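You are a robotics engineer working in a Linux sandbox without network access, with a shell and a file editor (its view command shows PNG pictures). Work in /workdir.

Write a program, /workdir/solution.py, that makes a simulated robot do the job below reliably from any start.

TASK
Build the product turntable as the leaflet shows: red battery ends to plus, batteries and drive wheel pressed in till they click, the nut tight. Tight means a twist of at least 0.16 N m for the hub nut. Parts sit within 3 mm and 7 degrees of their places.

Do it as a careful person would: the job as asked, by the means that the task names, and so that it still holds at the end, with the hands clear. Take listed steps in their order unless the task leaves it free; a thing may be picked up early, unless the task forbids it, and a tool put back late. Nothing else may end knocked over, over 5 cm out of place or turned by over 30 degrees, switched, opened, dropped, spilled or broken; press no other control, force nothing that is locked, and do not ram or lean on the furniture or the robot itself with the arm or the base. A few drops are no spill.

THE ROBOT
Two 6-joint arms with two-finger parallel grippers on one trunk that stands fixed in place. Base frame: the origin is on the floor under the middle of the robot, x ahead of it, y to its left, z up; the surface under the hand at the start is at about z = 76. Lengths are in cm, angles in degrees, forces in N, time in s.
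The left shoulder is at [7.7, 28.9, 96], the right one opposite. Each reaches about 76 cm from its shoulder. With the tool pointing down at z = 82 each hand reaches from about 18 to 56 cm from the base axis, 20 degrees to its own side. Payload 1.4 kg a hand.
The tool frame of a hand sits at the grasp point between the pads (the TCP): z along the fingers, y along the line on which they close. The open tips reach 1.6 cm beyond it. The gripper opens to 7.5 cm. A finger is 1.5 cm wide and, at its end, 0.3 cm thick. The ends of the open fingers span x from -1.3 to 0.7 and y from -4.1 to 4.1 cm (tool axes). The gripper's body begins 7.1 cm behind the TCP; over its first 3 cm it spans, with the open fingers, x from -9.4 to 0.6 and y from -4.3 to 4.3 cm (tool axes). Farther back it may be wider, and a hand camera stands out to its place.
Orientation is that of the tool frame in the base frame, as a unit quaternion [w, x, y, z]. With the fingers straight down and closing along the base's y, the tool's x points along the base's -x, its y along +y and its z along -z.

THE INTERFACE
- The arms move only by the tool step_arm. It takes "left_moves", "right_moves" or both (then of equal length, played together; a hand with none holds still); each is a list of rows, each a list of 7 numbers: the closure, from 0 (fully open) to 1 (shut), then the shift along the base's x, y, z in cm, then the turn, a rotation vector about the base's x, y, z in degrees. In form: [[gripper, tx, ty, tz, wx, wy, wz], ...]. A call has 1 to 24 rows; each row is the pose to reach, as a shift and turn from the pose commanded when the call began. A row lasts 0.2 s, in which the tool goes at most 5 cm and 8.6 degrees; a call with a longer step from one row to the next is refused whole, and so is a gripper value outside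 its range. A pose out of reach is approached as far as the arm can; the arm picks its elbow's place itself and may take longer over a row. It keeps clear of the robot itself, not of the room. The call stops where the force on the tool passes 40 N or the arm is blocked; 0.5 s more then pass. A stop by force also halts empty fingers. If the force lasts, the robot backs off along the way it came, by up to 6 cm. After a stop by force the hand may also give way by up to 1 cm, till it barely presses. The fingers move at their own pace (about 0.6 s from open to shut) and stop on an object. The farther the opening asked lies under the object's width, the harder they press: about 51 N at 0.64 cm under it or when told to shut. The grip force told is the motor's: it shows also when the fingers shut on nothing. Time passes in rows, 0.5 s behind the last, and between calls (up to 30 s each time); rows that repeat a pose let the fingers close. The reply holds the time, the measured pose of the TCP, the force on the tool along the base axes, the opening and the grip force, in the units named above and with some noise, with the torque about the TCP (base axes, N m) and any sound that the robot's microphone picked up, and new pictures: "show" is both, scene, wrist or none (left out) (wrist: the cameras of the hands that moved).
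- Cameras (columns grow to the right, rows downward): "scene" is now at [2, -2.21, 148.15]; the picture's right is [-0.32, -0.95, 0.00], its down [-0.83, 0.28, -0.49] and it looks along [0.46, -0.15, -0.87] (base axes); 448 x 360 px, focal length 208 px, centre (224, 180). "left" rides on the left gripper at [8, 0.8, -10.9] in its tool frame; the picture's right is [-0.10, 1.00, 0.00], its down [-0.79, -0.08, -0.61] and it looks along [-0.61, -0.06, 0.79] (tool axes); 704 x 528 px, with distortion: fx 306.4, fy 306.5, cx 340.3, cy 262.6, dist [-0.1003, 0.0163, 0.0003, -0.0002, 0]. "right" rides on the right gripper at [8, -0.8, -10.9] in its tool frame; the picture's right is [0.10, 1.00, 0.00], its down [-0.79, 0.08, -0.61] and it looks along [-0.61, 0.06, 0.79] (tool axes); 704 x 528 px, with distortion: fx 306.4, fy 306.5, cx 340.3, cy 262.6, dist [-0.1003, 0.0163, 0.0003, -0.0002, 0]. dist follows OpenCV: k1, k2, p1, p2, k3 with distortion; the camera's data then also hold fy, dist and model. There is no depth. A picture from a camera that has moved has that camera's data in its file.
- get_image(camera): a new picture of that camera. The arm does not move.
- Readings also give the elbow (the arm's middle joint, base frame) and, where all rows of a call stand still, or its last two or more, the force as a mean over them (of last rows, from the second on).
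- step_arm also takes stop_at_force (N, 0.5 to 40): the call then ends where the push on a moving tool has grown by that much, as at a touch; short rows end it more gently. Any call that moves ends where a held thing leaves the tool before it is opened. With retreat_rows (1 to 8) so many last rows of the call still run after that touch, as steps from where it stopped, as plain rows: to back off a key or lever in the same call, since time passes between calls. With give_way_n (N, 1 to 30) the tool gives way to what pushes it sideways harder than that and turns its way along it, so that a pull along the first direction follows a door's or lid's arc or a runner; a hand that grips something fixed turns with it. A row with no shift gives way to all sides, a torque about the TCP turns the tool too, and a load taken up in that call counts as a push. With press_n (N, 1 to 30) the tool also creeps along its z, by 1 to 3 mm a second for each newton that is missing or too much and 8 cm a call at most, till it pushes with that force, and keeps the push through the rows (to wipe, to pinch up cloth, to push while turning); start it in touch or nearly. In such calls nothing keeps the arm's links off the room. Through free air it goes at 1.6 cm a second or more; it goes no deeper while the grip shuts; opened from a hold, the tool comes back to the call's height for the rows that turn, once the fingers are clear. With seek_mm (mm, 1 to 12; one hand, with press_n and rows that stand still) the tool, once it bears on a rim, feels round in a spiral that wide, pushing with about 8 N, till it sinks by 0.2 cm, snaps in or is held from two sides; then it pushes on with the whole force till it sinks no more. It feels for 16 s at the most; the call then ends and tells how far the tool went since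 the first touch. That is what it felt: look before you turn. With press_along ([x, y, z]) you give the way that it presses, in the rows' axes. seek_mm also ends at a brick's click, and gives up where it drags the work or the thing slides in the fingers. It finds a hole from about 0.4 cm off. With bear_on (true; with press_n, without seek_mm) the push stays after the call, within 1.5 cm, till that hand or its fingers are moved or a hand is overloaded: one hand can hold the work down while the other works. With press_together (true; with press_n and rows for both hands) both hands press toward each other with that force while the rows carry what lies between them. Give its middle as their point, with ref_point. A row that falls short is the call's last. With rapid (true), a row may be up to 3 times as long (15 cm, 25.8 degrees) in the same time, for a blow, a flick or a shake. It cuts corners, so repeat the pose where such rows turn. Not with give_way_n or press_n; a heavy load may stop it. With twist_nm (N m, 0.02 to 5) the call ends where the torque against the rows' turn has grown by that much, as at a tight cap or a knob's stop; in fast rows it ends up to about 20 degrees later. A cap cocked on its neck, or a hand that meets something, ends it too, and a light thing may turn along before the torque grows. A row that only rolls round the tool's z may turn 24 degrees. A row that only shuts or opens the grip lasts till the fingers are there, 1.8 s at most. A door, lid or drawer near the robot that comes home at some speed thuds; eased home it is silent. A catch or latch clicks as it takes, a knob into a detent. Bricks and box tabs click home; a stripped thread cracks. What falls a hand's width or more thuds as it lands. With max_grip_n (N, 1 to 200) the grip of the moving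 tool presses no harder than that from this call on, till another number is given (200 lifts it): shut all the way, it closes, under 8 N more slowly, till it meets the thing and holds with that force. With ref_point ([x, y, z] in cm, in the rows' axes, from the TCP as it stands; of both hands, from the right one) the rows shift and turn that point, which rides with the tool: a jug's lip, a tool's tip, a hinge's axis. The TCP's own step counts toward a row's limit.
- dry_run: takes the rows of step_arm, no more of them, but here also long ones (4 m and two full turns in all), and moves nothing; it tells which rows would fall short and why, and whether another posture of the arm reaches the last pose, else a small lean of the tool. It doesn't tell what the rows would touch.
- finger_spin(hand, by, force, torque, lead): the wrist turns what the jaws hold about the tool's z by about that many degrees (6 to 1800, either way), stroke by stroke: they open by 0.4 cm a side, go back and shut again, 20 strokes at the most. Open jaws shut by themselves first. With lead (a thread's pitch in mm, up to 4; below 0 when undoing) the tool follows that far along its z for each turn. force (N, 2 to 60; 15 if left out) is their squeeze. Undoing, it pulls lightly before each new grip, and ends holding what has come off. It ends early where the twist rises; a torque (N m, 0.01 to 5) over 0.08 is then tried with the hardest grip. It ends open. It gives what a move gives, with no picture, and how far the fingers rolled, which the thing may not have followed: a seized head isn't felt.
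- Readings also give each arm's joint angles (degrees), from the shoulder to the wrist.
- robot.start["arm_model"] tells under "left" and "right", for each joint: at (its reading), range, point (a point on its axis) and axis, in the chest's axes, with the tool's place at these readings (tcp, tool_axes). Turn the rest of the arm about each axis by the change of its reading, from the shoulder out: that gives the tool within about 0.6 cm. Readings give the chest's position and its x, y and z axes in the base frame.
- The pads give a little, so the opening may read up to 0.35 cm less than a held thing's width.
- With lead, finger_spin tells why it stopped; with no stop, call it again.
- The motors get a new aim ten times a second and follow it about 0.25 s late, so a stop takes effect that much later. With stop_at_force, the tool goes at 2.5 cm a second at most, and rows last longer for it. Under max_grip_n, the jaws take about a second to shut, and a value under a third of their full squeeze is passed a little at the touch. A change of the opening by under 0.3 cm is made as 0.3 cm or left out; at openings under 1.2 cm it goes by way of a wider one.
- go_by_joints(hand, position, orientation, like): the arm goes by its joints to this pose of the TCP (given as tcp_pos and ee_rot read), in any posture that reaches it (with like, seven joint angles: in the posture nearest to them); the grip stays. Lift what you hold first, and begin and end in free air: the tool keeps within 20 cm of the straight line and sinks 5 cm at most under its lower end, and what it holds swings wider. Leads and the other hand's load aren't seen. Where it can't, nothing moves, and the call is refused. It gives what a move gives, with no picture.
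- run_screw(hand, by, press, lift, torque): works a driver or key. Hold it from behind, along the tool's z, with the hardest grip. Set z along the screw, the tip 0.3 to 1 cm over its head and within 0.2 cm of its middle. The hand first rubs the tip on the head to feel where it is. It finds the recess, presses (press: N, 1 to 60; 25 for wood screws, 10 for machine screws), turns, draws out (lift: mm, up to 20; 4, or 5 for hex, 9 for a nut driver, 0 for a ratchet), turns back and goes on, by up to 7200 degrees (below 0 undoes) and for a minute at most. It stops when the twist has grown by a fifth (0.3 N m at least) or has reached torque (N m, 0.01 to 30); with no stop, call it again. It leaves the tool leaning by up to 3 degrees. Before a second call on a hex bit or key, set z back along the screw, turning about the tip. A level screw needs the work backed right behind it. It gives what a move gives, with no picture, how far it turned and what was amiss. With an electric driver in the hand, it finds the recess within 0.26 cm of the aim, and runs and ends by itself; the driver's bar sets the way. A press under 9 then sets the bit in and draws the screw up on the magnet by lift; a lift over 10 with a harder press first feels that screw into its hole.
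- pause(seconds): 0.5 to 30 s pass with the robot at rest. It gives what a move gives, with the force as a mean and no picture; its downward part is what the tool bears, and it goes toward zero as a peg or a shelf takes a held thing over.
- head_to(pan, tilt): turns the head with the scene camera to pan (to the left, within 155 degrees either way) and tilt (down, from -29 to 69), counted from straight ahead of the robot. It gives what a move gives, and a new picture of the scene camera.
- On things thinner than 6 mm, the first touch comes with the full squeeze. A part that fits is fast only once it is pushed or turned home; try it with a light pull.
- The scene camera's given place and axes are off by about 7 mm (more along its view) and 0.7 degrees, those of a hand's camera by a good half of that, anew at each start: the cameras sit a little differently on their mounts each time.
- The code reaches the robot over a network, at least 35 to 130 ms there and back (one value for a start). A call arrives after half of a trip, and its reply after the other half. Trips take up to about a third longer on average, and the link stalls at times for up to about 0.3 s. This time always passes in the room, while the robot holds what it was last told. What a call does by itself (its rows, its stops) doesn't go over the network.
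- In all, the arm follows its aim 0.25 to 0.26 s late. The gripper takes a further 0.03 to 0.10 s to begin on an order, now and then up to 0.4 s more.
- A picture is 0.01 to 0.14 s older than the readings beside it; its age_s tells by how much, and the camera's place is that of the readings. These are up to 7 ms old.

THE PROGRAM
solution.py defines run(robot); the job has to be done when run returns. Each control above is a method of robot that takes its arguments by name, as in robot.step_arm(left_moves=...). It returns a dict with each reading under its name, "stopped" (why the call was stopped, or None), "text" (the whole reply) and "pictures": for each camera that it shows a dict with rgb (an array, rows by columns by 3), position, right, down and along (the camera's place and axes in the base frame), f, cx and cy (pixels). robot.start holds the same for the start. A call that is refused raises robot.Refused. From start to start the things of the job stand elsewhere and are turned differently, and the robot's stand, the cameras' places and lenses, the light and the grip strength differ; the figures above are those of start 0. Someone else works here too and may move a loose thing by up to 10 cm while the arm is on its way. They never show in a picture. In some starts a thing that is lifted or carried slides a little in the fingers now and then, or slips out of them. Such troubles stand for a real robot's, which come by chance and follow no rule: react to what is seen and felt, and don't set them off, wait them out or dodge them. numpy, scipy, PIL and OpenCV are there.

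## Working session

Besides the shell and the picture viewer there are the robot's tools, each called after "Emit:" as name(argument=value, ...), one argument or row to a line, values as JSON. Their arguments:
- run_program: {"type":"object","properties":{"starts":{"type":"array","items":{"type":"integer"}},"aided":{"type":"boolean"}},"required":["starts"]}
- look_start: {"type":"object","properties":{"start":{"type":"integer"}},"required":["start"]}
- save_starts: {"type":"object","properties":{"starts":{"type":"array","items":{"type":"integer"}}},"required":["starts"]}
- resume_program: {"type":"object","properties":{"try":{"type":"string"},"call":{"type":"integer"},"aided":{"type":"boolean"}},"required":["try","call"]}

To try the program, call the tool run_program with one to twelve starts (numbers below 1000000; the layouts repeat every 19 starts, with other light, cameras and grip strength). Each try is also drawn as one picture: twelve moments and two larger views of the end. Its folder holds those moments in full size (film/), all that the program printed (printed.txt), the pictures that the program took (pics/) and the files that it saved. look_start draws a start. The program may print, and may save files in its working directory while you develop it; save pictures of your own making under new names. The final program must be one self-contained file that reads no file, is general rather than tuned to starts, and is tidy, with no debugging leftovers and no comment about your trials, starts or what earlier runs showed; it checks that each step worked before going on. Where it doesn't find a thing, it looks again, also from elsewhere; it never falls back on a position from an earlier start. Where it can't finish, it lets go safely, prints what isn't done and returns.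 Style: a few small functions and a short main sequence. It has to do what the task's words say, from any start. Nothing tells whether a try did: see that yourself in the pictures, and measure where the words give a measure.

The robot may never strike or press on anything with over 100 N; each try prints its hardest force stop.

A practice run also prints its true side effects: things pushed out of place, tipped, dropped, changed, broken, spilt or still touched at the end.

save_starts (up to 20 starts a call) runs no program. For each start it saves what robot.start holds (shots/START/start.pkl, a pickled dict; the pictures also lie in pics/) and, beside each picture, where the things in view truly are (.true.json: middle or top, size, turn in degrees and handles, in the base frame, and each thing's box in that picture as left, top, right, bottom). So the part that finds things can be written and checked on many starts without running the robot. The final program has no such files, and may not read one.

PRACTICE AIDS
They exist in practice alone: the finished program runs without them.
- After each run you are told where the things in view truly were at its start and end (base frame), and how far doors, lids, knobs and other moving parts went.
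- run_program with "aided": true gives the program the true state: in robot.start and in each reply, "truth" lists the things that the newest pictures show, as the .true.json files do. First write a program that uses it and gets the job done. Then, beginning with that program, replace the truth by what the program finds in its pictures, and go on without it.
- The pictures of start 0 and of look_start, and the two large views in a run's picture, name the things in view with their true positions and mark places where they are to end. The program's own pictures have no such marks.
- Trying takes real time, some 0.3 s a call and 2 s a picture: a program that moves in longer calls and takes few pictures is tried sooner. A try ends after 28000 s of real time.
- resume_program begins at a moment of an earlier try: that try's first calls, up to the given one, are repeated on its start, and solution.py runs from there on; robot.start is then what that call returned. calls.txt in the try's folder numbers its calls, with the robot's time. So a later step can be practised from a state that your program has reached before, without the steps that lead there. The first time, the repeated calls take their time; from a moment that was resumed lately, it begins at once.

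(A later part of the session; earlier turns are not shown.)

```bash
cd /workdir; cat src/a_geom.py src/b_view.py src/c_chain.py src/c_gripper.py
```

```text
from collections import namedtuple

import cv2
import numpy as np
from numpy.linalg import inv, norm
from scipy.optimize import least_squares
from scipy.spatial.transform import Rotation

X, Y, Z = np.eye(3)
TABLE = 76.0  # the height of the table
LEVEL = 76.8  # about the height on which the parts lie


# ---------------------------------------------------------------- geometry

def unit(v):
    v = np.asarray(v, float)
    return v / (norm(v, axis=-1, keepdims=True) + 1e-12)


def dot(a, b):
    return (a * b).sum(-1)


def rot(degrees):
    return cv2.Rodrigues(np.radians(np.asarray(degrees, float)))[0]


def rotvec(R):
    return np.degrees(Rotation.from_matrix(R[:3, :3]).as_rotvec())


def pose(p=(0, 0, 0), R=np.eye(3)):
    T = np.eye(4)
    T[:3, :3], T[:3, 3] = R, p
    return T


def apply(T, points):
    return np.asarray(points, float) @ T[:3, :3].T + T[:3, 3]


def moved(T, shift):
    T = T.copy()
    T[..., :3, 3] += shift
    return T


def turned(degrees):
    return pose(R=rot(degrees))


def nudged(T, step):
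    """T shifted by step[:3] and turned by step[3:] in its own axes."""
    return T @ pose(step[:3], rot(step[3:]))


def gap(A, B):
    """The step that nudges A onto B."""
    D = inv(A) @ B
    return np.r_[D[:3, 3], rotvec(D)]


def angle(a, b):
    return np.degrees(np.arccos(np.clip(dot(unit(a), unit(b)), -1, 1)))


def swing(a, b):
    """The smallest rotation that takes direction a to direction b."""
    axis = np.cross(a, b)
    if norm(axis) < 1e-9:
        axis = np.cross(a, [0.6, 0.64, 0.48])
    return rot(unit(axis) * angle(a, b))


def along(p, axis):
    """A pose at p whose z is the given axis."""
    return pose(p, swing(Z, unit(axis)))


def heading(degrees):
    return rot(Z * degrees)[:, 0]


def ring(radius, z, step):
    turn = np.linspace(0, 2 * np.pi, max(10, min(160, int(2 * np.pi * radius / step))), endpoint=False)
    return np.c_[radius * np.cos(turn), radius * np.sin(turn), z + 0 * turn]


# ---------------------------------------------------------------- pictures and edge fitting

# A colour is the RGB direction in which a face stands out from what lies around it.
LIGHT, DARK, ANY = np.full(3, 0.33), np.full(3, -0.33), np.zeros(3)
WHITE, RED, YELLOW, GOLD, TEAL = np.array([[-0.1, 0.3, 0.6], [0.7, -0.6, -0.1], [0.3, 0.4, -0.7], [0.5, 0.15, -0.7], [-0.7, 0.2, 0.5]])
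REDDER = RED


class View:
    """One picture with its lens and the camera's pose T."""

    def __init__(self, picture, gains=1.0):
        self.rgb = picture["rgb"]
        self.smooth = cv2.GaussianBlur((self.rgb * gains).astype(np.float32), (0, 0), 0.6)
        axes = np.array([picture["right"], picture["down"], picture["along"]]).T
        self.T = pose(picture["position"], Rotation.from_matrix(axes).as_matrix())
        self.f = np.array([picture["f"], picture.get("fy", picture["f"])])
        self.centre = np.array([picture["cx"], picture["cy"]])
        self.k = picture.get("dist", (0.0, 0.0))
        self.hidden = np.zeros(self.rgb.shape[:2], np.uint8)

    def _bulge(self, xy):
        r2 = np.minimum((xy ** 2).sum(-1, keepdims=True), 4.0)
        return 1 + self.k[0] * r2 + self.k[1] * r2 ** 2

    def pixels(self, in_camera):
        xy = in_camera[..., :2] / np.maximum(in_camera[..., 2:], 0.2)
        return xy * self._bulge(xy) * self.f + self.centre

    def project(self, points):
        return self.pixels(apply(inv(self.T), points))

    def rays(self, uv):
        xy = bent = (np.asarray(uv, float) - self.centre) / self.f
        for _ in range(8):
            xy = bent / self._bulge(xy)
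        return unit(np.concatenate([xy, np.ones_like(xy[..., :1])], -1)) @ self.T[:3, :3].T

    def at_height(self, uv, z):
        ray, eye = self.rays(uv), self.T[:3, 3]
        return eye + ray * (z - eye[2]) / np.minimum(ray[..., 2:], -1e-3)

    def shows(self, uv, border=4):
        height, width = self.hidden.shape
        u, v = np.clip(np.rint(np.moveaxis(uv, -1, 0)), -1, 9999).astype(int)
        inside = (u >= border) & (u < width - border) & (v >= border) & (v < height - border)
        return inside & (self.hidden[v.clip(0, height - 1), u.clip(0, width - 1)] == 0)

    def sample(self, uv, image=None):
        image = self.smooth if image is None else image
        flat = np.asarray(uv, np.float32).reshape(-1, 2)
        grid = np.resize(flat, (len(flat) // 512 + 1, 512, 2))
        values = cv2.remap(image, grid, None, cv2.INTER_LINEAR, borderMode=cv2.BORDER_REPLICATE)
        return values.reshape(-1, *image.shape[2:])[:len(flat)].reshape(*np.shape(uv)[:-1], *image.shape[2:])

    def hide(self, points, margin=3):
        hull = cv2.convexHull(np.rint(self.project(points).clip(-3000, 3000)).astype(np.int32))
        cv2.fillConvexPoly(self.hidden, hull, 1)
        cv2.polylines(self.hidden, [hull], True, 1, 2 * margin + 1)


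def edge(points, tangent, inward, contrast):
    """Edge samples as rows of: point, tangent, way into the face, the face's colour against its outside."""
    return np.hstack(np.broadcast_arrays(np.atleast_2d(points), tangent, inward, contrast)).astype(float)


def line_edge(a, b, inward, contrast, step=0.2):
    a, b = np.asarray(a, float), np.asarray(b, float)
    count = max(1, round(norm(b - a) / step) - 1)
    return edge(np.linspace(a, b, count + 2)[1:-1], unit(b - a), inward, contrast)


def circle_edge(centre, radius, contrast, step=0.25):
    turn = np.linspace(0, 2 * np.pi, max(12, int(2 * np.pi * radius / step)), endpoint=False)
    out = np.c_[np.cos(turn), np.sin(turn), 0 * turn]
    return edge(centre + radius * out, np.cross(Z, out), -out, contrast)


def rectangle_edge(x0, x1, y0, y1, z, contrast):
    return np.vstack([line_edge([x0, y0, z], [x1, y0, z], Y, contrast), line_edge([x0, y1, z], [x1, y1, z], -Y, contrast),
                      line_edge([x0, y0, z], [x0, y1, z], X, contrast), line_edge([x1, y0, z], [x1, y1, z], -X, contrast)])


def placed(T, edges):
    R = T[:3, :3].T
    return np.hstack([apply(T, edges[:, :3]), edges[:, 3:6] @ R, edges[:, 6:9] @ R, edges[:, 9:]])


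def box(x0, x1, y0, y1, z0, z1, T=np.eye(4)):
    """A solid as (pose of its middle, half sizes, whether it is round about its z)."""
    low, high = np.array([x0, y0, z0]), np.array([x1, y1, z1])
    return T @ pose((low + high) / 2), abs(high - low) / 2, False


def drum(radius, z0, z1, T=np.eye(4)):
    return T @ pose(Z * (z0 + z1) / 2), np.array([radius, radius, (z1 - z0) / 2]), True


def solids_at(T, solids):
    return [(T @ S, half, is_round) for S, half, is_round in solids]


def occluded(points, eye, solids):
    """Which points the solids hide from the eye."""
    result = np.zeros(len(points), bool)
    for T, half, is_round in solids:
        start = (points - T[:3, 3]) @ T[:3, :3]
        way = unit((eye - points) @ T[:3, :3]) + 1e-9
        ends = np.sort([(-half - start) / way, (half - start) / way], axis=0)
        near, far = ends[0].max(1), ends[1].min(1)
        if is_round:
            a, b = (way[:, :2] ** 2).sum(1), (way * start)[:, :2].sum(1)
            root = np.sqrt(np.maximum(b * b - a * ((start[:, :2] ** 2).sum(1) - half[0] ** 2), 0))
            near, far = np.maximum(near, (-b - root) / a), np.minimum(far, (-b + root) / a)
        result |= far > np.maximum(near, 0) + 0.1
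    return result


def in_picture(view, T, edges):
    """Pixels of the edge samples, their inward normals, and which of them can be seen."""
    edges = placed(inv(view.T) @ T, edges)
    uv = view.pixels(edges[:, :3])
    tangent = unit(view.pixels(edges[:, :3] + 0.01 * edges[:, 3:6]) - uv)
    normal = tangent[:, ::-1] * [1, -1]
    normal *= np.sign(((view.pixels(edges[:, :3] + 0.01 * edges[:, 6:9]) - uv) * normal).sum(1))[:, None]
    return uv, normal, view.shows(uv) & (edges[:, 2] > 2)


def edge_response(view, uv, normal, contrast, offsets):
    """How strongly each sample's edge shows at each offset along its normal."""
    spots = uv[:, None] + np.r_[offsets[0] - 1, offsets[0] - 0.5, offsets, offsets[-1] + 0.5, offsets[-1] + 1][:, None] * normal[:, None]
    side = (normal[:, ::-1] * [1, -1])[:, None]
    profile = sum(view.sample(spots + k * side) for k in (-1.2, 0, 1.2)) / 3
    rise = profile[:, 4:] - profile[:, :-4]
    return np.where(contrast.any(1)[:, None], (rise * contrast[:, None]).sum(2), norm(rise, axis=2) / 1.73)


def match_edges(view, T, edges, reach):
    """For the samples that show: their points, the pixels found, the normals and a weight."""
    uv, normal, seen = in_picture(view, T, edges)
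    uv, normal, edges = uv[seen], normal[seen], edges[seen]
    offsets = np.arange(-reach, reach + 0.25, 0.5)
    response = edge_response(view, uv, normal, edges[:, 9:], offsets)
    before, here, after = response[:, :-2], response[:, 1:-1], response[:, 2:]
    peaks = np.where((here >= before) & (here > after) & (here > 3), here, 0)
    pick = np.arange(len(uv)), (np.sqrt(peaks) * np.exp(-0.5 * (offsets[1:-1] / reach) ** 2)).argmax(1)
    curve = np.minimum(before[pick] - 2 * here[pick] + after[pick], -1e-6)
    shift = offsets[1:-1][pick[1]] + np.clip(0.25 * (before[pick] - after[pick]) / curve, -0.5, 0.5)
    return edges[:, :3], uv + shift[:, None] * normal, normal, peaks[pick] / (peaks[pick] + 10)


def fit_pose(views, model, T, slack, reaches=(6, 4, 3, 2, 2), prior=None):
    """Fit a model's edges to the pictures. slack: how far each part of the pose may leave the prior.
    Returns the pose and the share of the visible edge samples that lie on a clear edge of the picture."""
    prior, slack = T if prior is None else prior, np.asarray(slack, float)
    for reach in reaches:
        found = [(v, *match_edges(v, T, model(apply(inv(T), v.T[:3, 3])), reach)) for v in views]
        weight = np.concatenate([f[4] for f in found])
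        if len(weight) < 8:
            return T, 0.0

        def misfit(T):
            return np.concatenate([((v.project(apply(T, p)) - uv) * n).sum(1) for v, p, uv, n, _ in found])

        for _ in range(3):
            error = misfit(T)
            J = np.array([misfit(nudged(T, s)) - error for s in np.eye(6) * 0.01]).T / 0.01
            w = weight / (1 + (error / (0.25 * reach)) ** 2)
            step = np.linalg.solve(J.T * w @ J + np.diag(slack ** -2), gap(T, prior) / slack ** 2 - J.T @ (w * error))
            T = nudged(T, step)
    return T, float(np.mean(np.exp(-(misfit(T) / 1.1) ** 4) * np.minimum(weight / 0.55, 1) ** 2))


def best_shift(view, T, edges, reach):
    """The shift of the whole outline in the picture that lays it best on the picture's edges, and its score."""
    uv, normal, seen = in_picture(view, T, edges)
    keep = np.flatnonzero(seen)[::max(1, seen.sum() // 250)]
    if len(keep) < 8:
        return np.zeros(2), 0.0
    steps = np.arange(-reach, reach + 1, 2.0)
    shifts = np.stack(np.meshgrid(steps, steps), -1).reshape(-1, 1, 2)
    rise = view.sample(uv[keep] + shifts + 1.5 * normal[keep]) - view.sample(uv[keep] + shifts - 1.5 * normal[keep])
    contrast = edges[keep, 9:]
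    response = np.where(contrast.any(1), (rise * contrast).sum(2), norm(rise, axis=2) / 1.73)
    score = (np.tanh(response / 25) * view.shows(uv[keep] + shifts)).mean(1)
    return shifts[score.argmax(), 0], score.max()


def slid(view, T, shift):
    """T turned about the camera so that it appears shifted by so many pixels."""
    eye, uv = view.T[:3, 3], view.project(T[:3, 3])
    return pose(eye, swing(view.rays(uv), view.rays(uv + shift))) @ pose(-eye) @ T


# ---------------------------------------------------------------- the arms

JOINTS = [0, 1, 3, 4, 5, 6]


class Chain:
    """Forward and inverse kinematics of one arm: a turn, three parallel pitches, a wrist yaw and a roll."""

    def __init__(self, start, side):
        model, chest = start["arm_model"][side], np.array(start["chest position"])
        self.rest, self.limits = np.array(model["at"])[JOINTS], np.array(model["range"])[JOINTS]
        self.points, self.axes = np.array(model["point"])[JOINTS] + chest, unit(np.array(model["axis"])[JOINTS])
        self.tool = pose(model["tcp"] + chest, Rotation.from_matrix(np.array(model["tool_axes"]).T).as_matrix())
        self.foot = self.points[0]
        wrist = self.points[5] + self.axes[5] * ((self.points[4] - self.points[5]) @ self.axes[5])
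        self.wrist_in_tool = apply(inv(self.tool), wrist)
        self.axes_in_tool = self.axes @ self.tool[:3, :3]
        out = np.cross(self.axes[1], Z)
        self.bearing = np.arctan2(out[1], out[0])
        self.links = np.diff([0] + [p[2] + 1j * ((p - self.foot) @ out) for p in (*self.points[1:4], wrist)])
        self.yaw_axis = self.axes[4, 2] + 1j * (self.axes[4] @ out)
        self.limits[2, 0] = max(self.limits[2, 0], self.rest[2] - np.degrees(np.angle(self.links[2] / self.links[1])) + 14)
        self.hand = np.sign(self.axes[4] @ np.cross(self.axes[1], self.axes[5]))

    def forward(self, q):
        T = np.eye(4)
        for point, axis, turn in zip(self.points, self.axes, q - self.rest):
            R = rot(axis * turn)
            T = T @ pose(point - R @ point, R)
        return T @ self.tool

    def inverse(self, T):
        """Joint angles for one tool pose or a stack of them; the elbow is stretched where a pose is out of reach."""
        R = T[..., :3, :3]
        wrist = R @ self.wrist_in_tool + T[..., :3, 3] - self.foot * [1, 1, 0]
        out, roll_axis, carried = unit(wrist * [1, 1, 0]), R @ self.axes_in_tool[5], R @ self.axes_in_tool[4]
        across = np.cross(Z, out)
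        yaw_axis = self.hand * unit(np.cross(across, roll_axis))
        pitch = np.angle((yaw_axis[..., 2] + 1j * dot(yaw_axis, out)) / self.yaw_axis)
        shoulder, upper, fore, hand = self.links
        span = wrist[..., 2] + 1j * dot(wrist, out) - hand * np.exp(1j * pitch) - shoulder
        cosine = (abs(span) ** 2 - abs(upper) ** 2 - abs(fore) ** 2) / (2 * abs(upper * fore))
        elbow = np.arccos(np.clip(cosine, -1, 1)) - np.angle(fore / upper)
        lift = np.angle(span / (upper + fore * np.exp(1j * elbow)))
        turn = np.angle((out[..., 0] + 1j * out[..., 1]) * np.exp(-1j * self.bearing)) * self.axes[0, 2]
        yaw = -self.hand * (np.arcsin(dot(roll_axis, across)) - np.arcsin(self.axes[5] @ self.axes[1]))
        roll = np.arctan2(dot(np.cross(yaw_axis, carried), roll_axis), dot(yaw_axis, carried))
        return (self.rest + np.degrees(np.stack([turn, lift, elbow, pitch - lift - elbow, yaw, roll], -1)) + 180) % 360 - 180

    def room(self, q):
        """How many degrees these joint angles stay off the limits."""
        return np.minimum(q - self.limits[:, 0], self.limits[:, 1] - q).min(-1)


# ---------------------------------------------------------------- the gripper

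DOWN = np.diag([-1.0, 1.0, -1.0])
TIP, TIP_HALF, OPEN = 1.6, 0.76, 7.5
# A finger's outline as its camera sees it, in tool axes, with y counted from the finger's inner face.
FINGER_OUTSIDE = np.array([[0.68, 0.045, 1.6], [0.68, 0.26, 1.6], [0.72, 0.36, 0.9], [0.71, 0.52, 0], [0.7, 0.61, -0.5], [0.73, 0.73, -1.2],
                           [0.73, 1.16, -2.2], [0.73, 1.58, -3.2]])
FINGER_INSIDE = np.array([[-0.81, 0.045, 1.6], [-1.44, 0.045, 1], [-2.27, 0.065, 0], [-3.34, 0.145, -1.2], [-4.43, 0.215, -2.4]])
FINGER_ROOT = np.array([[-0.81, 0.2, 1.6], [0.73, 2.4, -5.4], [0.73, 0, -5.4], [-9, 0, -5.4], [-9, 2, -5.4]])
HAND_BLOCKS = np.array([[[-9.5, -4.8, -22], [1.5, 4.8, -5.6]], [[0, -3, -15], [10.5, 3, -9.3]]])


def closure_for(width):
    return float(np.clip(1 - width / OPEN, 0, 1))


def finger_points(points, width, side):
    return (points + Y * width / 2) * [1, side, 1]


def block_corners(block):
    return np.array(np.meshgrid(*block.T)).reshape(3, -1).T


def finger_edges(width):
    found = []
    for side in (1, -1):
        outside, inside = (finger_points(p, width, side) for p in (FINGER_OUTSIDE, FINGER_INSIDE))
        found.append(line_edge(*outside[:2], -Z, DARK, 0.05))
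        found += [line_edge(a, b, -side * Y, DARK) for a, b in zip(outside[1:], outside[2:])]
        found += [line_edge(a, b, side * Y, DARK) for a, b in zip(inside, inside[1:])]
    return np.vstack(found)


def gripper_corners(width):
    finger = np.vstack([FINGER_OUTSIDE[[0, 1, 7]], FINGER_INSIDE[:1], FINGER_ROOT])
    return np.vstack([finger_points(finger, width, side) for side in (1, -1)] + [block_corners(b) for b in HAND_BLOCKS])


def gripper_distance(points, width, opening):
    """About how far points in tool axes lie outside the hand while it closes from the opening to the width."""
    x, y, up = points[..., 0], abs(points[..., 1]), TIP - points[..., 2]
    outer = opening / 2 + np.interp(up, [0, 2.8, 7], [0.2, 0.66, 2.4])
    outside = np.stack([np.maximum(width / 2 - y, y - outer), np.maximum(x - TIP_HALF, -0.74 * (x + TIP_HALF + 0.92 * up)), np.maximum(-up, up - 9)])
    distance = norm(np.maximum(outside, 0), axis=0) + np.minimum(outside.max(0), 0)
    for low, high in HAND_BLOCKS:
        distance = np.minimum(distance, np.maximum(low - points, points - high).max(-1) - 0.5)
    return distance
```

```bash
cd /workdir; cat src/d_models.py src/d_sorts.py
```

```text
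# ---------------------------------------------------------------- the parts

# For each kind of face: how its edges stand out (None: they don't), and the tint that it passes by a threshold.
FACES = {"white": (WHITE, -YELLOW, -0.17), "steel": (ANY, -YELLOW, -0.19), "mirror": (ANY, -YELLOW, -0.5),
         "red": (RED, RED, 0.36), "yellow": (YELLOW, YELLOW, 0.46), "gold": (GOLD, YELLOW, 0.42), "teal": (TEAL, -RED, 0.06),
         "brass": (-RED, -RED, -0.55), "dot": (-YELLOW, ANY, -1), "hole": (DARK, ANY, -1), "plain": (ANY, ANY, -1), "unseen": (None, ANY, -1)}


class Shape:
    """A solid of revolution about z. Its profile runs from the bottom to the top as (radius, height, the face that follows)."""

    def __init__(self, key_face, *profile):
        self.key_face = key_face
        self.profile = np.array([p[:2] for p in profile], float)
        self.faces = [p[2] for p in profile[:-1]]
        self.ways = unit(np.diff(self.profile, axis=0))
        self.radius, self.bottom, self.top = self.profile[:, 0].max(), self.profile[0, 1], self.profile[-1, 1]
        self.solids = [drum(a[0] - 0.03, a[1], b[1]) for a, b in zip(self.profile, self.profile[1:]) if a[0] == b[0]]
        self.points = np.vstack([ring(r, z, 0.9) for r, z in self.profile if r > 0])

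    def resting_height(self, axis):
        """How far the shape's lowest point lies under its middle when its z points this way."""
        return (self.profile @ [norm(axis[:2]), -axis[2]]).max()

    def edges(self, eye):
        found = [e for i in range(len(self.faces)) for e in self._outline(i, eye)]
        found = np.vstack(found + [e for i in range(1, len(self.faces)) for e in self._circle(i, eye)])
        return found[~occluded(found[:, :3], eye, self.solids)]

    def _facing(self, i, points, eye):
        return ((unit(points * [1, 1, 0]) * self.ways[i, 1] - Z * self.ways[i, 0]) * unit(eye - points)).sum(1)

    def _circle(self, i, eye):
        points = ring(*self.profile[i], 0.2)
        out = unit(points * [1, 1, 0])
        back, on = (out * r + Z * z for r, z in (-self.ways[i - 1], self.ways[i]))
        before, after = self._facing(i - 1, points, eye), self._facing(i, points, eye)
        below, above = (FACES[face][0] for face in self.faces[i - 1:i + 1])
        cases = [((before > 0) & (after <= 0), back, below), ((after > 0) & (before <= 0), on, above)]
        if self.faces[i - 1] != self.faces[i] and below is not None and above is not None:
            cases.append(((before > 0.15) & (after > 0.15), on, (above - below) / max(1, norm(above - below))))
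        return [edge(points, np.cross(Z, out), way, colour)[seen] for seen, way, colour in cases if colour is not None]

    def _outline(self, i, eye):
        (r0, z0), (r1, z1), (dr, dz), colour = self.profile[i], self.profile[i + 1], self.ways[i], FACES[self.faces[i]][0]
        cosine = (r0 + dr * (eye[2] - z0) / max(dz, 1e-6)) / max(norm(eye[:2]), 1e-6)
        if colour is None or z1 - z0 < 0.25 or abs(cosine) > 0.98:
            return []
        sides = [heading(np.degrees(np.arctan2(eye[1], eye[0]) + s * np.arccos(cosine))) for s in (1, -1)]
        return [line_edge(out * r0 + Z * z0, out * r1 + Z * z1, Z * dr - out * dz, colour, 0.16) for out in sides]

    def likeness(self, view, T):
        """From 0 to 1: how well the picture's colours suit the shape at T, and how much of it shows."""
        eye, passed, shown = apply(inv(T), view.T[:3, 3]), {}, []
        for i, face in enumerate(self.faces):
            a, b = self.profile[i:i + 2]
            if norm(b - a) > 0.3:
                points = np.vstack([ring(*(a + (b - a) * share), 0.3) for share in (0.3, 0.7)])
                uv = view.project(apply(T, points[(self._facing(i, points, eye) > 0.25) & ~occluded(points, eye, self.solids)]))
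                shown += list(view.shows(uv))
                passed.setdefault(face, []).extend(np.log(view.sample(uv[view.shows(uv)]) + 15) @ FACES[face][1] > FACES[face][2])
        shares = [np.mean(p) / 0.75 for p in passed.values() if len(p) > 5]
        return min(shares + [1, len(passed[self.key_face]) / 8]) * min(1, np.sum(shown) / (0.75 * len(shown) + 1))


BATTERY = Shape("red", (0, -2.5, "plain"), (0.5, -2.5, "white"), (0.7, -2.48, "white"), (0.7, 1.0, "red"), (0.7, 2.38, "red"),
                (0.5, 2.4, "unseen"), (0, 2.4))
MOTOR = Shape("gold", (0, -1.05, "unseen"), (1.24, -1.05, "mirror"), (1.24, 0.2, "gold"), (1.24, 0.93, "steel"), (1.18, 1.03, "steel"),
              (0.19, 1.03, "plain"), (0.19, 2.1, "plain"), (0, 2.25))
WHEEL = Shape("red", (0, -0.55, "brass"), (0.65, -0.55, "red"), (1.08, -0.55, "red"), (1.35, -0.28, "red"), (1.35, 0.28, "red"),
              (1.08, 0.55, "red"), (0.65, 0.55, "brass"), (0, 0.55))
ROLLER = Shape("yellow", (0, -0.9, "dot"), (0.3, -0.9, "yellow"), (0.88, -0.9, "yellow"), (1, -0.78, "yellow"), (1, 0.78, "yellow"),
               (0.88, 0.9, "yellow"), (0.3, 0.9, "dot"), (0, 0.9))
PLATTER = Shape("white", (0, -1.45, "unseen"), (4.6, -1.45, "unseen"), (4.6, -0.43, "unseen"), (8.5, -0.43, "white"), (8.5, -0.03, "white"),
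                (2.2, -0.03, "plain"), (2.2, 1.45, "plain"), (1.2, 1.45, "unseen"), (0.8, 1.45, "white"), (0.63, 1.45, "hole"), (0, 1.45))
NUT = Shape("steel", (0, -0.75, "hole"), (0.43, -0.75, "steel"), (1.43, -0.75, "unseen"), (1.44, 0.62, "plain"), (1.42, 0.66, "steel"),
            (0.43, 0.75, "hole"), (0, 0.75))
PLINTH = Shape("teal", (0, -2.15, "teal"), (2.7, -2.15, "teal"), (2.7, 2.08, "teal"), (2.63, 2.15, "teal"), (0, 2.15))

BAYS = [pose([-1.2, y, 0]) for y in (2.71, -2.71)]
POCKETS = [pose(heading(turn) * 6.01, rot(Z * turn)) for turn in (61.9, 180, -61.9)]
MOTOR_RING = X * 5.98


class Product:
    """The turntable's base with the parts fitted to it so far. Its x points the way of the batteries' plus ends."""

    def __init__(self):
        self.pose, self.fitted = None, []
        self.solids = [drum(0.6, 0, 6.3), drum(0.42, 0, 7.7)]
        edges = [circle_edge(Z * 2, 8.5, DARK, 0.36), circle_edge(Z * 2, 8.11, DARK, 0.36), circle_edge(Z * 7.9, 0.3, ANY),
                 circle_edge(MOTOR_RING + Z * 1.69, 1.27, DARK), circle_edge(MOTOR_RING + Z * 1.69, 1.6, LIGHT)]
        self.outer_rim = len(edges[0])
        blocks = [(T, 2.59, 2.92, -0.61, 0.61, 2.41) for T in BAYS]
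        blocks += [(T, 1.49, 2.11, *y, 1.96) for T in BAYS for y in ((0.75, 1.06), (-1.06, -0.75))]
        blocks += [block for T in POCKETS for block in ((T, -1.32, 1.32, 1.11, 1.37, 3.52), (T, 1.05, 1.32, -1.11, 1.11, 2.93))]
        for T, *sizes, top in blocks:
            for side in (T, T @ turned(Z * 180)):
                self.solids.append(box(*sizes, 0, top, side))
                edges.append(placed(side, rectangle_edge(*sizes, top, LIGHT)))
        for T in BAYS:
            edges += [placed(T, rectangle_edge(-2.3, 0.72, -0.56, 0.56, 1.25, WHITE)), placed(T, rectangle_edge(0.72, 2.3, -0.51, 0.51, 1.25, RED))]
        self.solids += [box(-1.32, 1.32, -1.37, 1.37, 0, 2.5, T) for T in POCKETS]
        self.bare_edges = np.vstack(edges)
        self.bare_points = np.vstack([self.bare_edges[::2, :3]] + [ring(0.6, z, 1) for z in np.arange(2, 8.5, 0.98)])

    def edges(self, eye):
        found, solids = self.bare_edges, self.solids + [s for shape, T in self.fitted for s in solids_at(T, shape.solids)]
        near_rim = (np.arange(len(found)) < self.outer_rim) & (((eye - found[:, :3]) * found[:, 6:9]).sum(1) < 0)
        found = np.vstack([found[~near_rim]] + [placed(T, shape.edges(apply(inv(T), eye))) for shape, T in self.fitted if shape is PLATTER])
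        return found[~occluded(found[:, :3], eye, solids)]

    def points(self):
        return apply(self.pose, np.vstack([self.bare_points] + [apply(T, shape.points) for shape, T in self.fitted]))


# ---------------------------------------------------------------- how each kind of part is found, held and fitted

# The patch of colour by which a part is first noticed: where it lies along the part's axis and over the table, and how far off it may lead.
Mark = namedtuple("Mark", "colour radius offset height slide least candidates")
Grip = namedtuple("Grip", "T width side cost")
Kind = namedtuple("Kind", "name shape mark postures grips rests reversible squeeze", defaults=[200])
UPRIGHT, HEAD_FIRST, FOOT_FIRST, BY_ENDS = np.eye(4), turned(Y * 90), turned(Y * -90), turned(X * 90)


def grips(side, width, depth, leans, shifts=(0,), cost=0):
    """Tool poses in a part's axes that come from one side, with the fingertips' lowest corner depth beyond the part's middle."""
    found = []
    for lean in sorted({sign * lean for lean in leans for sign in (1, -1)}):
        R, sign = rot(Y * lean) @ DOWN, -1 if lean > 0 else 1
        corner = X * sign * -max(0.3, TIP_HALF - abs(lean) / 60) - Z * depth
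        for shift in shifts:
            found.append(Grip(side @ pose(corner + X * shift - R @ [sign * TIP_HALF, 0, TIP], R), width, side, cost + abs(shift)))
    return found


def flat(step, circle=360):
    return [heading(turn) for turn in range(0, circle, step)]


BATTERIES = Kind("battery", BATTERY, Mark(RED, 0.7, 1.7, 0.7, 0.5, 0.08, 6), flat(15),
                 [g for side in (HEAD_FIRST, FOOT_FIRST) for g in grips(side, 1.4, 0.42, (0, 10, 20, 30), (0, 0.4, -0.4))]
                 + grips(BY_ENDS, 5.0, 0.45, (0,), cost=2), flat(30), False)
MOTORS = Kind("motor", MOTOR, Mark(GOLD, 0.6, 0.55, 1.2, 1.4, 0.08, 8), [Z] + flat(24),
              grips(UPRIGHT, 2.5, -0.15, (0, 12, 24, 35)) + grips(UPRIGHT, 2.5, 0.4, (0, 12, 24, 35))
              + [g for side in (HEAD_FIRST, FOOT_FIRST) for g in grips(side, 2.5, 0.6, (0, 12, 24, 35))], [Z] + flat(45), False)
WHEELS = Kind("drive wheel", WHEEL, Mark(RED, 1.4, 0, 0.55, 0.8, 0.06, 5), [Z], grips(UPRIGHT, 2.7, 0.3, (0, 8, 16, 24, 32)), [Z], True)
ROLLERS = Kind("roller", ROLLER, Mark(YELLOW, 1.0, 0, 1.0, 0.5, 0.08, 7), [Z] + flat(20, 180),
               grips(BY_ENDS, 1.8, 0.25, (0,)) + grips(UPRIGHT, 2.0, 0.45, (0, 12, 24, 35), cost=1)
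               + grips(HEAD_FIRST, 2.0, 0.55, (0, 12, 24, 35), cost=1), flat(30, 180), True)
PLATTERS = Kind("platter", PLATTER, Mark(WHITE, 8.5, 0, 1.45, 4, 0.08, 2), [Z], grips(UPRIGHT, 4.4, -0.25, (0, 8, 16, 24, 32)), [Z], False)
NUTS = Kind("hub nut", NUT, Mark(DARK, 0.42, 0.75, 1.4, 0.8, 0.14, 14), [Z] + [unit(Z + 0.55 * way) for way in flat(60)],
            grips(UPRIGHT, 2.95, 0.4, (0, 8, 16, 24, 32)), [Z], True)
PLINTHS = Kind("plinth", PLINTH, Mark(TEAL, 2.7, 0, 2.15, 2.5, 0.08, 3), [Z], grips(UPRIGHT, 5.4, 0, (0, 10, 20, 30, 40)), [Z], False)
# The parts in the order in which they are told apart: the plainest to see first.
PARTS = [PLATTERS, PLINTHS, WHEELS, BATTERIES, BATTERIES, ROLLERS, ROLLERS, ROLLERS, MOTORS, NUTS]


class Part:
    def __init__(self, kind):
        self.kind, self.shape, self.pose = kind, kind.shape, None

    def points(self):
        return apply(self.pose, self.shape.points)
```

```bash
cd /workdir; cat src/e_find.py src/f_arm.py src/g_calibrate.py
```

```text
# ---------------------------------------------------------------- finding things

Sighting = namedtuple("Sighting", "T quality view")


def from_above(view, centre, reach, z, step):
    """The picture laid out on the level z around a centre: points, log colours, and which of them show."""
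    steps = np.arange(-reach, reach, step)
    points = np.stack([*np.meshgrid(centre[0] + steps, centre[1] + steps), np.full((len(steps),) * 2, z)], -1)
    local = apply(inv(view.T), points)
    uv = view.pixels(local)
    steep = np.minimum(local[..., 2], view.T[2, 3] - z) > 0.5 * norm(local, axis=2)
    return points, np.log(view.sample(uv) + 15), view.shows(uv) & steep


def spots(view, colour, radius, z, centre, reach, count):
    """The places on the level z where a patch of this colour and radius stands out most."""
    step = np.clip(radius / 4, 0.2, 0.6)
    points, colours, shown = from_above(view, centre, reach, z, step)
    size, shown = radius / step, shown.astype(np.float32)
    tint = (colours @ colour).astype(np.float32) * shown
    near, far = (cv2.GaussianBlur(tint, (0, 0), s * size) / (cv2.GaussianBlur(shown, (0, 0), s * size) + 1e-4) for s in (0.6, 1.3))
    strength = (near - far) * shown
    peaks = (strength == cv2.dilate(strength, np.ones((int(2 * size) + 3,) * 2))) & (strength > 0.04)
    order = np.argsort(-strength[peaks])[:count]
    return points[peaks][order], strength[peaks][order]


def ranked(view, model, guesses, reach):
    """The guesses, each slid over the picture by up to reach cm to where it suits best; the most promising first."""
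    scored = []
    for T in guesses:
        pixels = reach * view.f[0] / norm(T[:3, 3] - view.T[:3, 3])
        shift, score = best_shift(view, T, model(apply(inv(T), view.T[:3, 3])), 2 * round(pixels / 2 + 0.5))
        scored.append((score, slid(view, T, shift)))
    return [T for score, T in sorted(scored, key=lambda entry: -entry[0]) if score > 0.2]


def best_of(fits):
    return max(fits, key=lambda fit: fit[1], default=(None, 0.0))


def fit_part(views, shape, T, slack, **options):
    T, quality = fit_pose(views, shape.edges, T, slack, **options)
    return T, quality * max(shape.likeness(view, T) for view in views)


def sightings(view, kind, centre, reach):
    """What looks like this kind of part near a centre."""
    found, mark = [], kind.mark
    for spot, strength in zip(*spots(view, mark.colour, mark.radius, LEVEL + mark.height, centre, reach, mark.candidates)):
        if strength > mark.least:
            ray = unit(spot - view.T[:3, 3])
            marks = [spot + ray * (LEVEL + kind.shape.resting_height(axis) + mark.offset * axis[2] - spot[2]) / ray[2] for axis in kind.postures]
            guesses = ranked(view, kind.shape.edges, [along(p - mark.offset * axis, axis) for p, axis in zip(marks, kind.postures)], mark.slide)
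            found.append(best_of(fit_part([view], kind.shape, T, [0.3, 0.3, 0.3, 6, 6, 6], reaches=(4, 3, 2))
                                 for T in guesses[:3] if kind.shape.likeness(view, T) > 0.3))
    return [Sighting(T, quality, view) for T, quality in found if quality > 0.25]


def firmness(sighting):
    """A sighting fixes a place well across its ray and poorly along it."""
    ray = unit((sighting.T - sighting.view.T)[:3, 3])
    return np.eye(3) - 0.7 * np.outer(ray, ray)


def off_ray(sighting, point):
    return norm(firmness(sighting) @ (sighting.T[:3, 3] - point))


def agreed(sighting, others, shape):
    """How well the other sightings bear this one out, and its pose moved to where their rays meet."""
    point = sighting.T[:3, 3]
    for _ in range(2):
        near = sorted((s for s in others if s is sighting or off_ray(s, point) < 0.9 + shape.radius / 4), key=lambda s: -s.quality)
        weights = [firmness(s) @ firmness(s) * s.quality ** 2 for s in near]
        point = np.linalg.solve(sum(weights), sum(W @ s.T[:3, 3] for W, s in zip(weights, near)))
    return sum(s.quality for s in near[:3]) + sighting.quality, pose(point, sighting.T[:3, :3])


def fused(seen, shape):
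    """One pose for sightings of a part, and its quality. Each view is turned by what it takes for its ray to meet the others."""
    point = agreed(seen[0], seen, shape)[1][:3, 3]
    for sighting in seen:
        eye = sighting.view.T[:3, 3]
        sighting.view.T = pose(eye, swing(sighting.T[:3, 3] - eye, point - eye) @ sighting.view.T[:3, :3])
    return best_of(fit_part([s.view for s in seen], shape, pose(point, T[:3, :3]), [0.3, 0.3, 0.3, 8, 8, 8], reaches=(4, 3, 2, 2)) for T, _, _ in seen)


def base_spots(view, centre, reach):
    """The places of discs as large as the base that are darker than what lies all around them, the clearest first."""
    scored = []
    for point in spots(view, DARK, 8.5, LEVEL + 1.5, centre, reach, 6)[0]:
        inside, outside = (view.project(point + np.vstack([ring(r, 0, 1) for r in radii])) for radii in ((3, 5, 7), (11.5,)))
        inside, outside = (np.log(view.sample(uv[view.shows(uv)]) + 15) @ DARK for uv in (inside, outside))
        if min(len(inside), len(outside)) > 20 and abs(point - centre)[:2].max() < reach - 1:
            scored.append((np.median(inside) - np.percentile(outside, 75), point - Z * 1.5))
    return [point for score, point in sorted(scored, key=lambda entry: -entry[0]) if score > 0.15]


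def find_base(view, product, guesses, reach):
    """The base's pose in a hand camera's picture, and the quality of that fit."""
    guesses = [moved(T, (T - view.T)[:3, 3] * farther) for T in guesses for farther in (0, 0.05, -0.05)]
    fit = None, 0.0
    for T in ranked(view, product.edges, guesses, reach)[:4]:
        if fit[1] < 0.7:
            T, quality = fit_pose([view], product.edges, T, [2, 2, 2, 6, 6, 6], (6, 6, 4, 3, 2, 2))
            shown = in_picture(view, T, product.edges(apply(inv(T), view.T[:3, 3])))[2].mean()
            fit = best_of([fit, (T, quality * min(1, shown / 0.45))])
    return fit


def search_base(view, product, centre, reach):
    spots = base_spots(view, centre, reach)[:2]
    return find_base(view, product, [pose(spot, rot(Z * turn)) for spot in spots for turn in range(0, 360, 8)], 1.8)


# ---------------------------------------------------------------- moving an arm

STICTION = np.array([0.35, 0.9, 0.7, 0.6, 0.6, 0.5])  # degrees that a joint's command leads before the joint follows
FREE_AIR = LEVEL + 10
LEANS = sorted(range(-50, 51), key=abs)


class Trouble(Exception):
    """A step did not work."""


class Arm:
    """One arm. Its poses are true ones: what the motors read, corrected by the arm's calibration."""

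    def __init__(self, robot, side):
        self.robot, self.side, self.chain = robot, side, Chain(robot.start, side)
        self.sign = 1 if side == "left" else -1
        self.errors, self.sag, self.gains = np.zeros(9), np.zeros(6), np.ones(3)
        self.closure, self.load, self.other, self.seen = 0.0, np.zeros((0, 3)), None, []
        self.note(robot.start)
        self.aim = self.chain.inverse(self.read)
        self.mount = inv(self.read) @ View(robot.start["pictures"][side]).T

    def note(self, reply):
        w, *xyz = reply[self.side + "_ee_rot"]
        self.read = pose(reply[self.side + "_tcp_pos"], Rotation.from_quat([*xyz, w]).as_matrix())
        self.reply, self.width = reply, reply[self.side + "_width"]

    def true(self, q, errors=None):
        errors = self.errors if errors is None else errors
        return moved(self.chain.forward(q + errors[:6]), errors[6:])

    def joints(self, T):
        return self.chain.inverse(moved(T, -self.errors[6:])) - self.errors[:6]

    @property
    def q(self):
        return self.chain.inverse(self.read)

    @property
    def pose(self):
        return self.true(self.q)

    def step(self, path, **options):
        """One call that leads the command through these joint angles."""
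        start, poses = self.chain.forward(self.aim), [self.chain.forward(q) for q in path]
        rows = [[self.closure, *(T - start)[:3, 3].tolist(), *rotvec(T @ inv(start)).tolist()] for T in poses]
        self.note(self.robot.step_arm(**{self.side + "_moves": rows}, **options))
        cut_short = self.reply["stopped"] or "out of reach" in self.reply["text"]
        self.aim = self.q + self.sag if cut_short or "press_n" in options else path[-1]
        if cut_short and not options.keys() & {"press_n", "stop_at_force", "twist_nm"}:
            raise Trouble(f"the {self.side} arm was stopped: {self.reply['stopped'] or 'out of reach'}")

    def follow(self, stops, pace=3.0):
        """Go through these joint angles at no more than pace cm a row."""
        path = [self.aim]
        for q in stops:
            count = 1
            while True:
                part = np.linspace(path[-1], q, count + 1)
                poses = [self.chain.forward(p) for p in part]
                size = max(max(norm(g[:3]) / pace, norm(g[3:]) / 8) for g in map(gap, poses, poses[1:]))
                if size <= 1:
                    break
                count = max(count + 1, int(count * size))
            path += list(part[1:])
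        for first in range(1, len(path), 24):
            self.step(path[first:first + 24])

    def within_limits(self, T):
        """Joint angles that bring the tool to T, leaning as little as the joints' limits allow."""
        across = unit(np.cross(Z, T[:3, 3] - self.chain.foot))
        q = self.joints(np.array([pose(T[:3, 3], rot(across * lean) @ T[:3, :3]) for lean in LEANS]))
        pitches = np.minimum(q - self.chain.limits[:, 0], self.chain.limits[:, 1] - q)[:, 1:4].min(1)
        return q[np.minimum(pitches, 3).argmax()].clip(*(self.chain.limits + [3, -3]).T)

    def lift_needed(self, T):
        return max(0, FREE_AIR - apply(T, np.vstack([gripper_corners(self.width), self.load]))[:, 2].min())

    def travel(self, goal, opening=None):
        """Go to a pose by way of the free air above the work."""
        start = self.pose
        self.closure = self.closure if opening is None else closure_for(opening)
        rise, fall = ([moved(T, Z * z) for z in np.linspace(0, self.lift_needed(T), 1 + int(np.ceil(self.lift_needed(T) / 3)))] for T in (start, goal))
        across = [self.true(q) for q in np.linspace(self.within_limits(rise[-1]), self.within_limits(fall[-1]), 2 + int(norm(gap(start, goal)) / 25))]
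        stops = rise[1:] + [moved(T, Z * self.lift_needed(T)) for T in across[1:-1]] + fall[::-1]
        self.follow([self.within_limits(T) + self.sag for T in stops])

    def park(self):
        goal = pose([26, 45 * self.sign, 98], DOWN)
        if norm((self.pose - goal)[:3, 3]) > 4:
            self.travel(goal)

    def turning(self, T, shift):
        """The way that each joint turns when the tool at T is shifted."""
        return np.where(self.joints(moved(T, 0.3 * unit(shift))) - self.joints(T) > -0.02, 1, -1)

    def settle(self, T, up, tolerance):
        """Come to rest at T from above, again and again until the sticking joints land within the tolerance."""
        goal, lead = self.joints(T), 0.6 * STICTION * self.turning(T, -up)
        above = self.joints(moved(T, 0.5 * up))
        for attempt in range(8):
            self.follow([q + self.sag for q in (above - 4 * lead, above - 4 * lead, above - lead, (above + goal) / 2 + lead, goal + lead)])
            miss = (self.pose - T)[:3, 3]
            self.sag += (goal - self.q) * (0.9 if attempt == 0 or norm(miss) > 0.3 else 0.45)
            if norm(np.cross(miss, up)) < tolerance * (1 + attempt / 6) and abs(miss @ up) < 0.2:
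                return

    def slide(self, shift, pace=0.7):
        """Go along a straight line, carrying on where the command stands."""
        start, lead = self.pose, self.aim - self.q
        count = int(np.ceil(norm(shift) / pace))
        self.follow([self.within_limits(moved(start, shift * (i + 1) / count)) + lead for i in range(count)])

    def rise(self, shift):
        """Go along a straight line against the last move."""
        command = self.q + self.sag + 0.6 * STICTION * self.turning(self.pose, shift)
        start, lead, count = self.pose, command - self.q, int(np.ceil(norm(shift)))
        self.follow([self.within_limits(moved(start, shift * (i + 1) / count)) + lead for i in range(count)])

    def set_opening(self, width, **options):
        self.closure = closure_for(width)
        self.step([self.aim] * 2, **options)

    def push(self, shift, pace=0.35):
        """Lead the command on in a straight line. In touch, the soft arm presses with about 4 N for each cm that it leads."""
        start, count = self.true(self.aim), int(np.ceil(norm(shift) / pace))
        self.follow([self.within_limits(moved(start, shift * (i + 1) / count)) for i in range(count)])
        return self.reply.get("heard", "")

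    def lead(self, way):
        """How many cm the command lies beyond the tool."""
        return (self.true(self.aim - self.sag) - self.pose)[:3, 3] @ way

    def look(self):
        view = View(self.robot.get_image(camera=self.side)["pictures"][self.side], self.gains)
        view.arm, view.q, view.width = self, self.q, self.width
        return self.place_view(view)

    def place_view(self, view):
        """Give a view of this hand's camera its calibrated pose, and mask the gripper in it."""
        tool = self.true(view.q)
        view.T, view.hidden[:] = tool @ self.mount, 0
        for side in (1, -1):
            for piece in ([FINGER_OUTSIDE[:6], FINGER_INSIDE[:4]], [FINGER_OUTSIDE[5:], FINGER_INSIDE[3:], FINGER_ROOT[1:]]):
                view.hide(apply(tool, finger_points(np.vstack(piece), view.width, side)))
        view.hide(apply(tool, block_corners(np.array([[-9.5, -6, -9], [1, 6, -5.4]]))))
        return view

    def costs(self, poses, obstacles, floor, width, opening, lift=0):
        """How awkward each pose is for this arm: leaning, near a joint's limit, or close to things. Infinite where it can't be taken."""
        lean = angle(poses[:, :3, 2], -Z)
        room = self.chain.room(self.joints(np.array([poses, moved(poses, Z * lift), moved(poses, -poses[:, :3, 2] * min(lift, 3))]))).min(0)
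        cost = np.where((lean < 50) & (room > 4), (lean / 30) ** 2 + (np.maximum(14 - room, 0) / 8) ** 2, np.inf)
        usable = np.flatnonzero(np.isfinite(cost))
        if len(usable):
            R, p = poses[usable, :3, :3], poses[usable, :3, 3]
            corners = gripper_corners(opening)
            height = (R[:, 2] @ corners.T + p[:, 2:] - np.where(corners[:, 2] > 0, floor - 0.25, LEVEL + 1.2)).min(1)
            near = obstacles[norm(obstacles - p.mean(0), axis=1) < 19 + norm(p - p.mean(0), axis=1).max()]
            local = ((near - p[:, None]) @ R).astype(np.float32)
            clearance = np.minimum(gripper_distance(local, width, opening).min(1, initial=9), height)
            cost[usable] += np.where(clearance > -0.15, (np.maximum(0.55 - clearance, 0) / 0.2) ** 2, np.inf)
        return cost

    def vantage(self, target, wish, distance, obstacles, floor):
        """The cost and pose of the best place from which the camera sees a target over the fingertips, looking about along wish."""
        turns = np.array([rot(Z * yaw) @ rot(Y * pitch) @ DOWN for yaw in range(-180, 180, 12) for pitch in (12, 0, -10, -20, -30, -40)])
        sight, reaches = turns @ unit([-0.36, 0, 1]), np.array([1, 1.2, 1.45, 1.75, 2.1])
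        poses = np.array([pose(target - s * distance * r - R @ self.mount[:3, 3], R) for r in reaches for R, s in zip(turns, sight)])
        cost = self.costs(poses, obstacles + Z * 1.5, floor, OPEN, OPEN) + np.add.outer(8 * (reaches - 1), (angle(sight, wish) / 15) ** 2).ravel()
        return cost.min(), poses[cost.argmin()]


# ---------------------------------------------------------------- calibration

ERROR_SPREAD = np.array([1, 1, 1, 3, 1.5, 3, 0.15, 0.15, 0.15])
SIGHTING_SPREAD = np.array([0.08, 0.08, 0.08, 0.25, 0.25, 0.25])


def calibrate_camera(arm, views):
    """Find where the camera truly sits from the open fingers in its pictures."""
    outline = finger_edges(OPEN)
    for view in views:
        view.T, view.hidden[:] = arm.mount, 0
    guesses = [pose(T[:3, 3]) for view in views[:3] for T in ranked(view, lambda eye: outline, [np.eye(4)], 1.3)]
    T, quality = best_of(fit_pose(views, lambda eye: outline, T, [0.5] * 3 + [0.02] * 3, (8, 6, 4, 3, 2)) for T in guesses)
    if quality < 0.4:
        raise Trouble(f"the {arm.side} camera doesn't make out its fingers")
    arm.mount = inv(T) @ arm.mount


def calibrate_joints(arms):
    """Find the joints' offsets with which all that the arms have seen shows one level base. Returns that base's pose."""
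    arms = [arm for arm in arms if arm.seen]
    q, T = arms[0].seen[0]
    first = arms[0].true(q) @ T
    first = pose([*first[:2, 3], LEVEL], rot(Z * np.degrees(np.arctan2(first[1, 0], first[0, 0]))))

    def base(x):
        return nudged(first, [*x[:3], 0, 0, x[3]])

    def misfit(x):
        errors = x[4:].reshape(-1, 9)
        misses = [gap(base(x), arm.true(q, e) @ T) for arm, e in zip(arms, errors) for q, T in arm.seen]
        return np.r_[(misses / SIGHTING_SPREAD).ravel(), (errors / ERROR_SPREAD).ravel(), x[2] / 0.15]

    x = least_squares(misfit, np.r_[np.zeros(4), *(arm.errors for arm in arms)], loss="soft_l1", f_scale=2, max_nfev=30).x
    for arm, errors in zip(arms, x[4:].reshape(-1, 9)):
        arm.errors = errors
    return base(x)


def calibrate(arm, views, product, centre):
    """Calibrate an arm, its camera's place and its colours from views of the base."""
    calibrate_camera(arm, views)
    arm.seen, colours = [], {}
    for view in views + views:
        arm.place_view(view)
        if view not in colours:
            T, quality = (search_base(view, product, centre, 18) if product.pose is None
                          else find_base(view, product, [product.pose], 2 if arm.seen else 5))
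            if quality > 0.6:
                arm.seen.append((view.q, inv(arm.true(view.q)) @ T))
                uv = view.project(apply(T, np.vstack([ring(r, 1.5, 0.3) for r in np.arange(1, 7.6, 0.5)])))
                colours[view] = view.sample(uv[view.shows(uv)]).mean(0)
                product.pose = calibrate_joints([arm.other, arm])
    misses = [norm(gap(product.pose, arm.true(q) @ T)[:3]) for q, T in arm.seen]
    log('calibrated', arm.side, arm.errors, np.array(misses))
    if len(misses) < 2 or np.median(misses) > 0.5:
        raise Trouble(f"the {arm.side} camera doesn't see the base well enough")
    gains = 60 / np.median(list(colours.values()), axis=0)
    arm.gains = arm.gains * gains
    for view in views:
        view.smooth *= gains.astype(np.float32)
```

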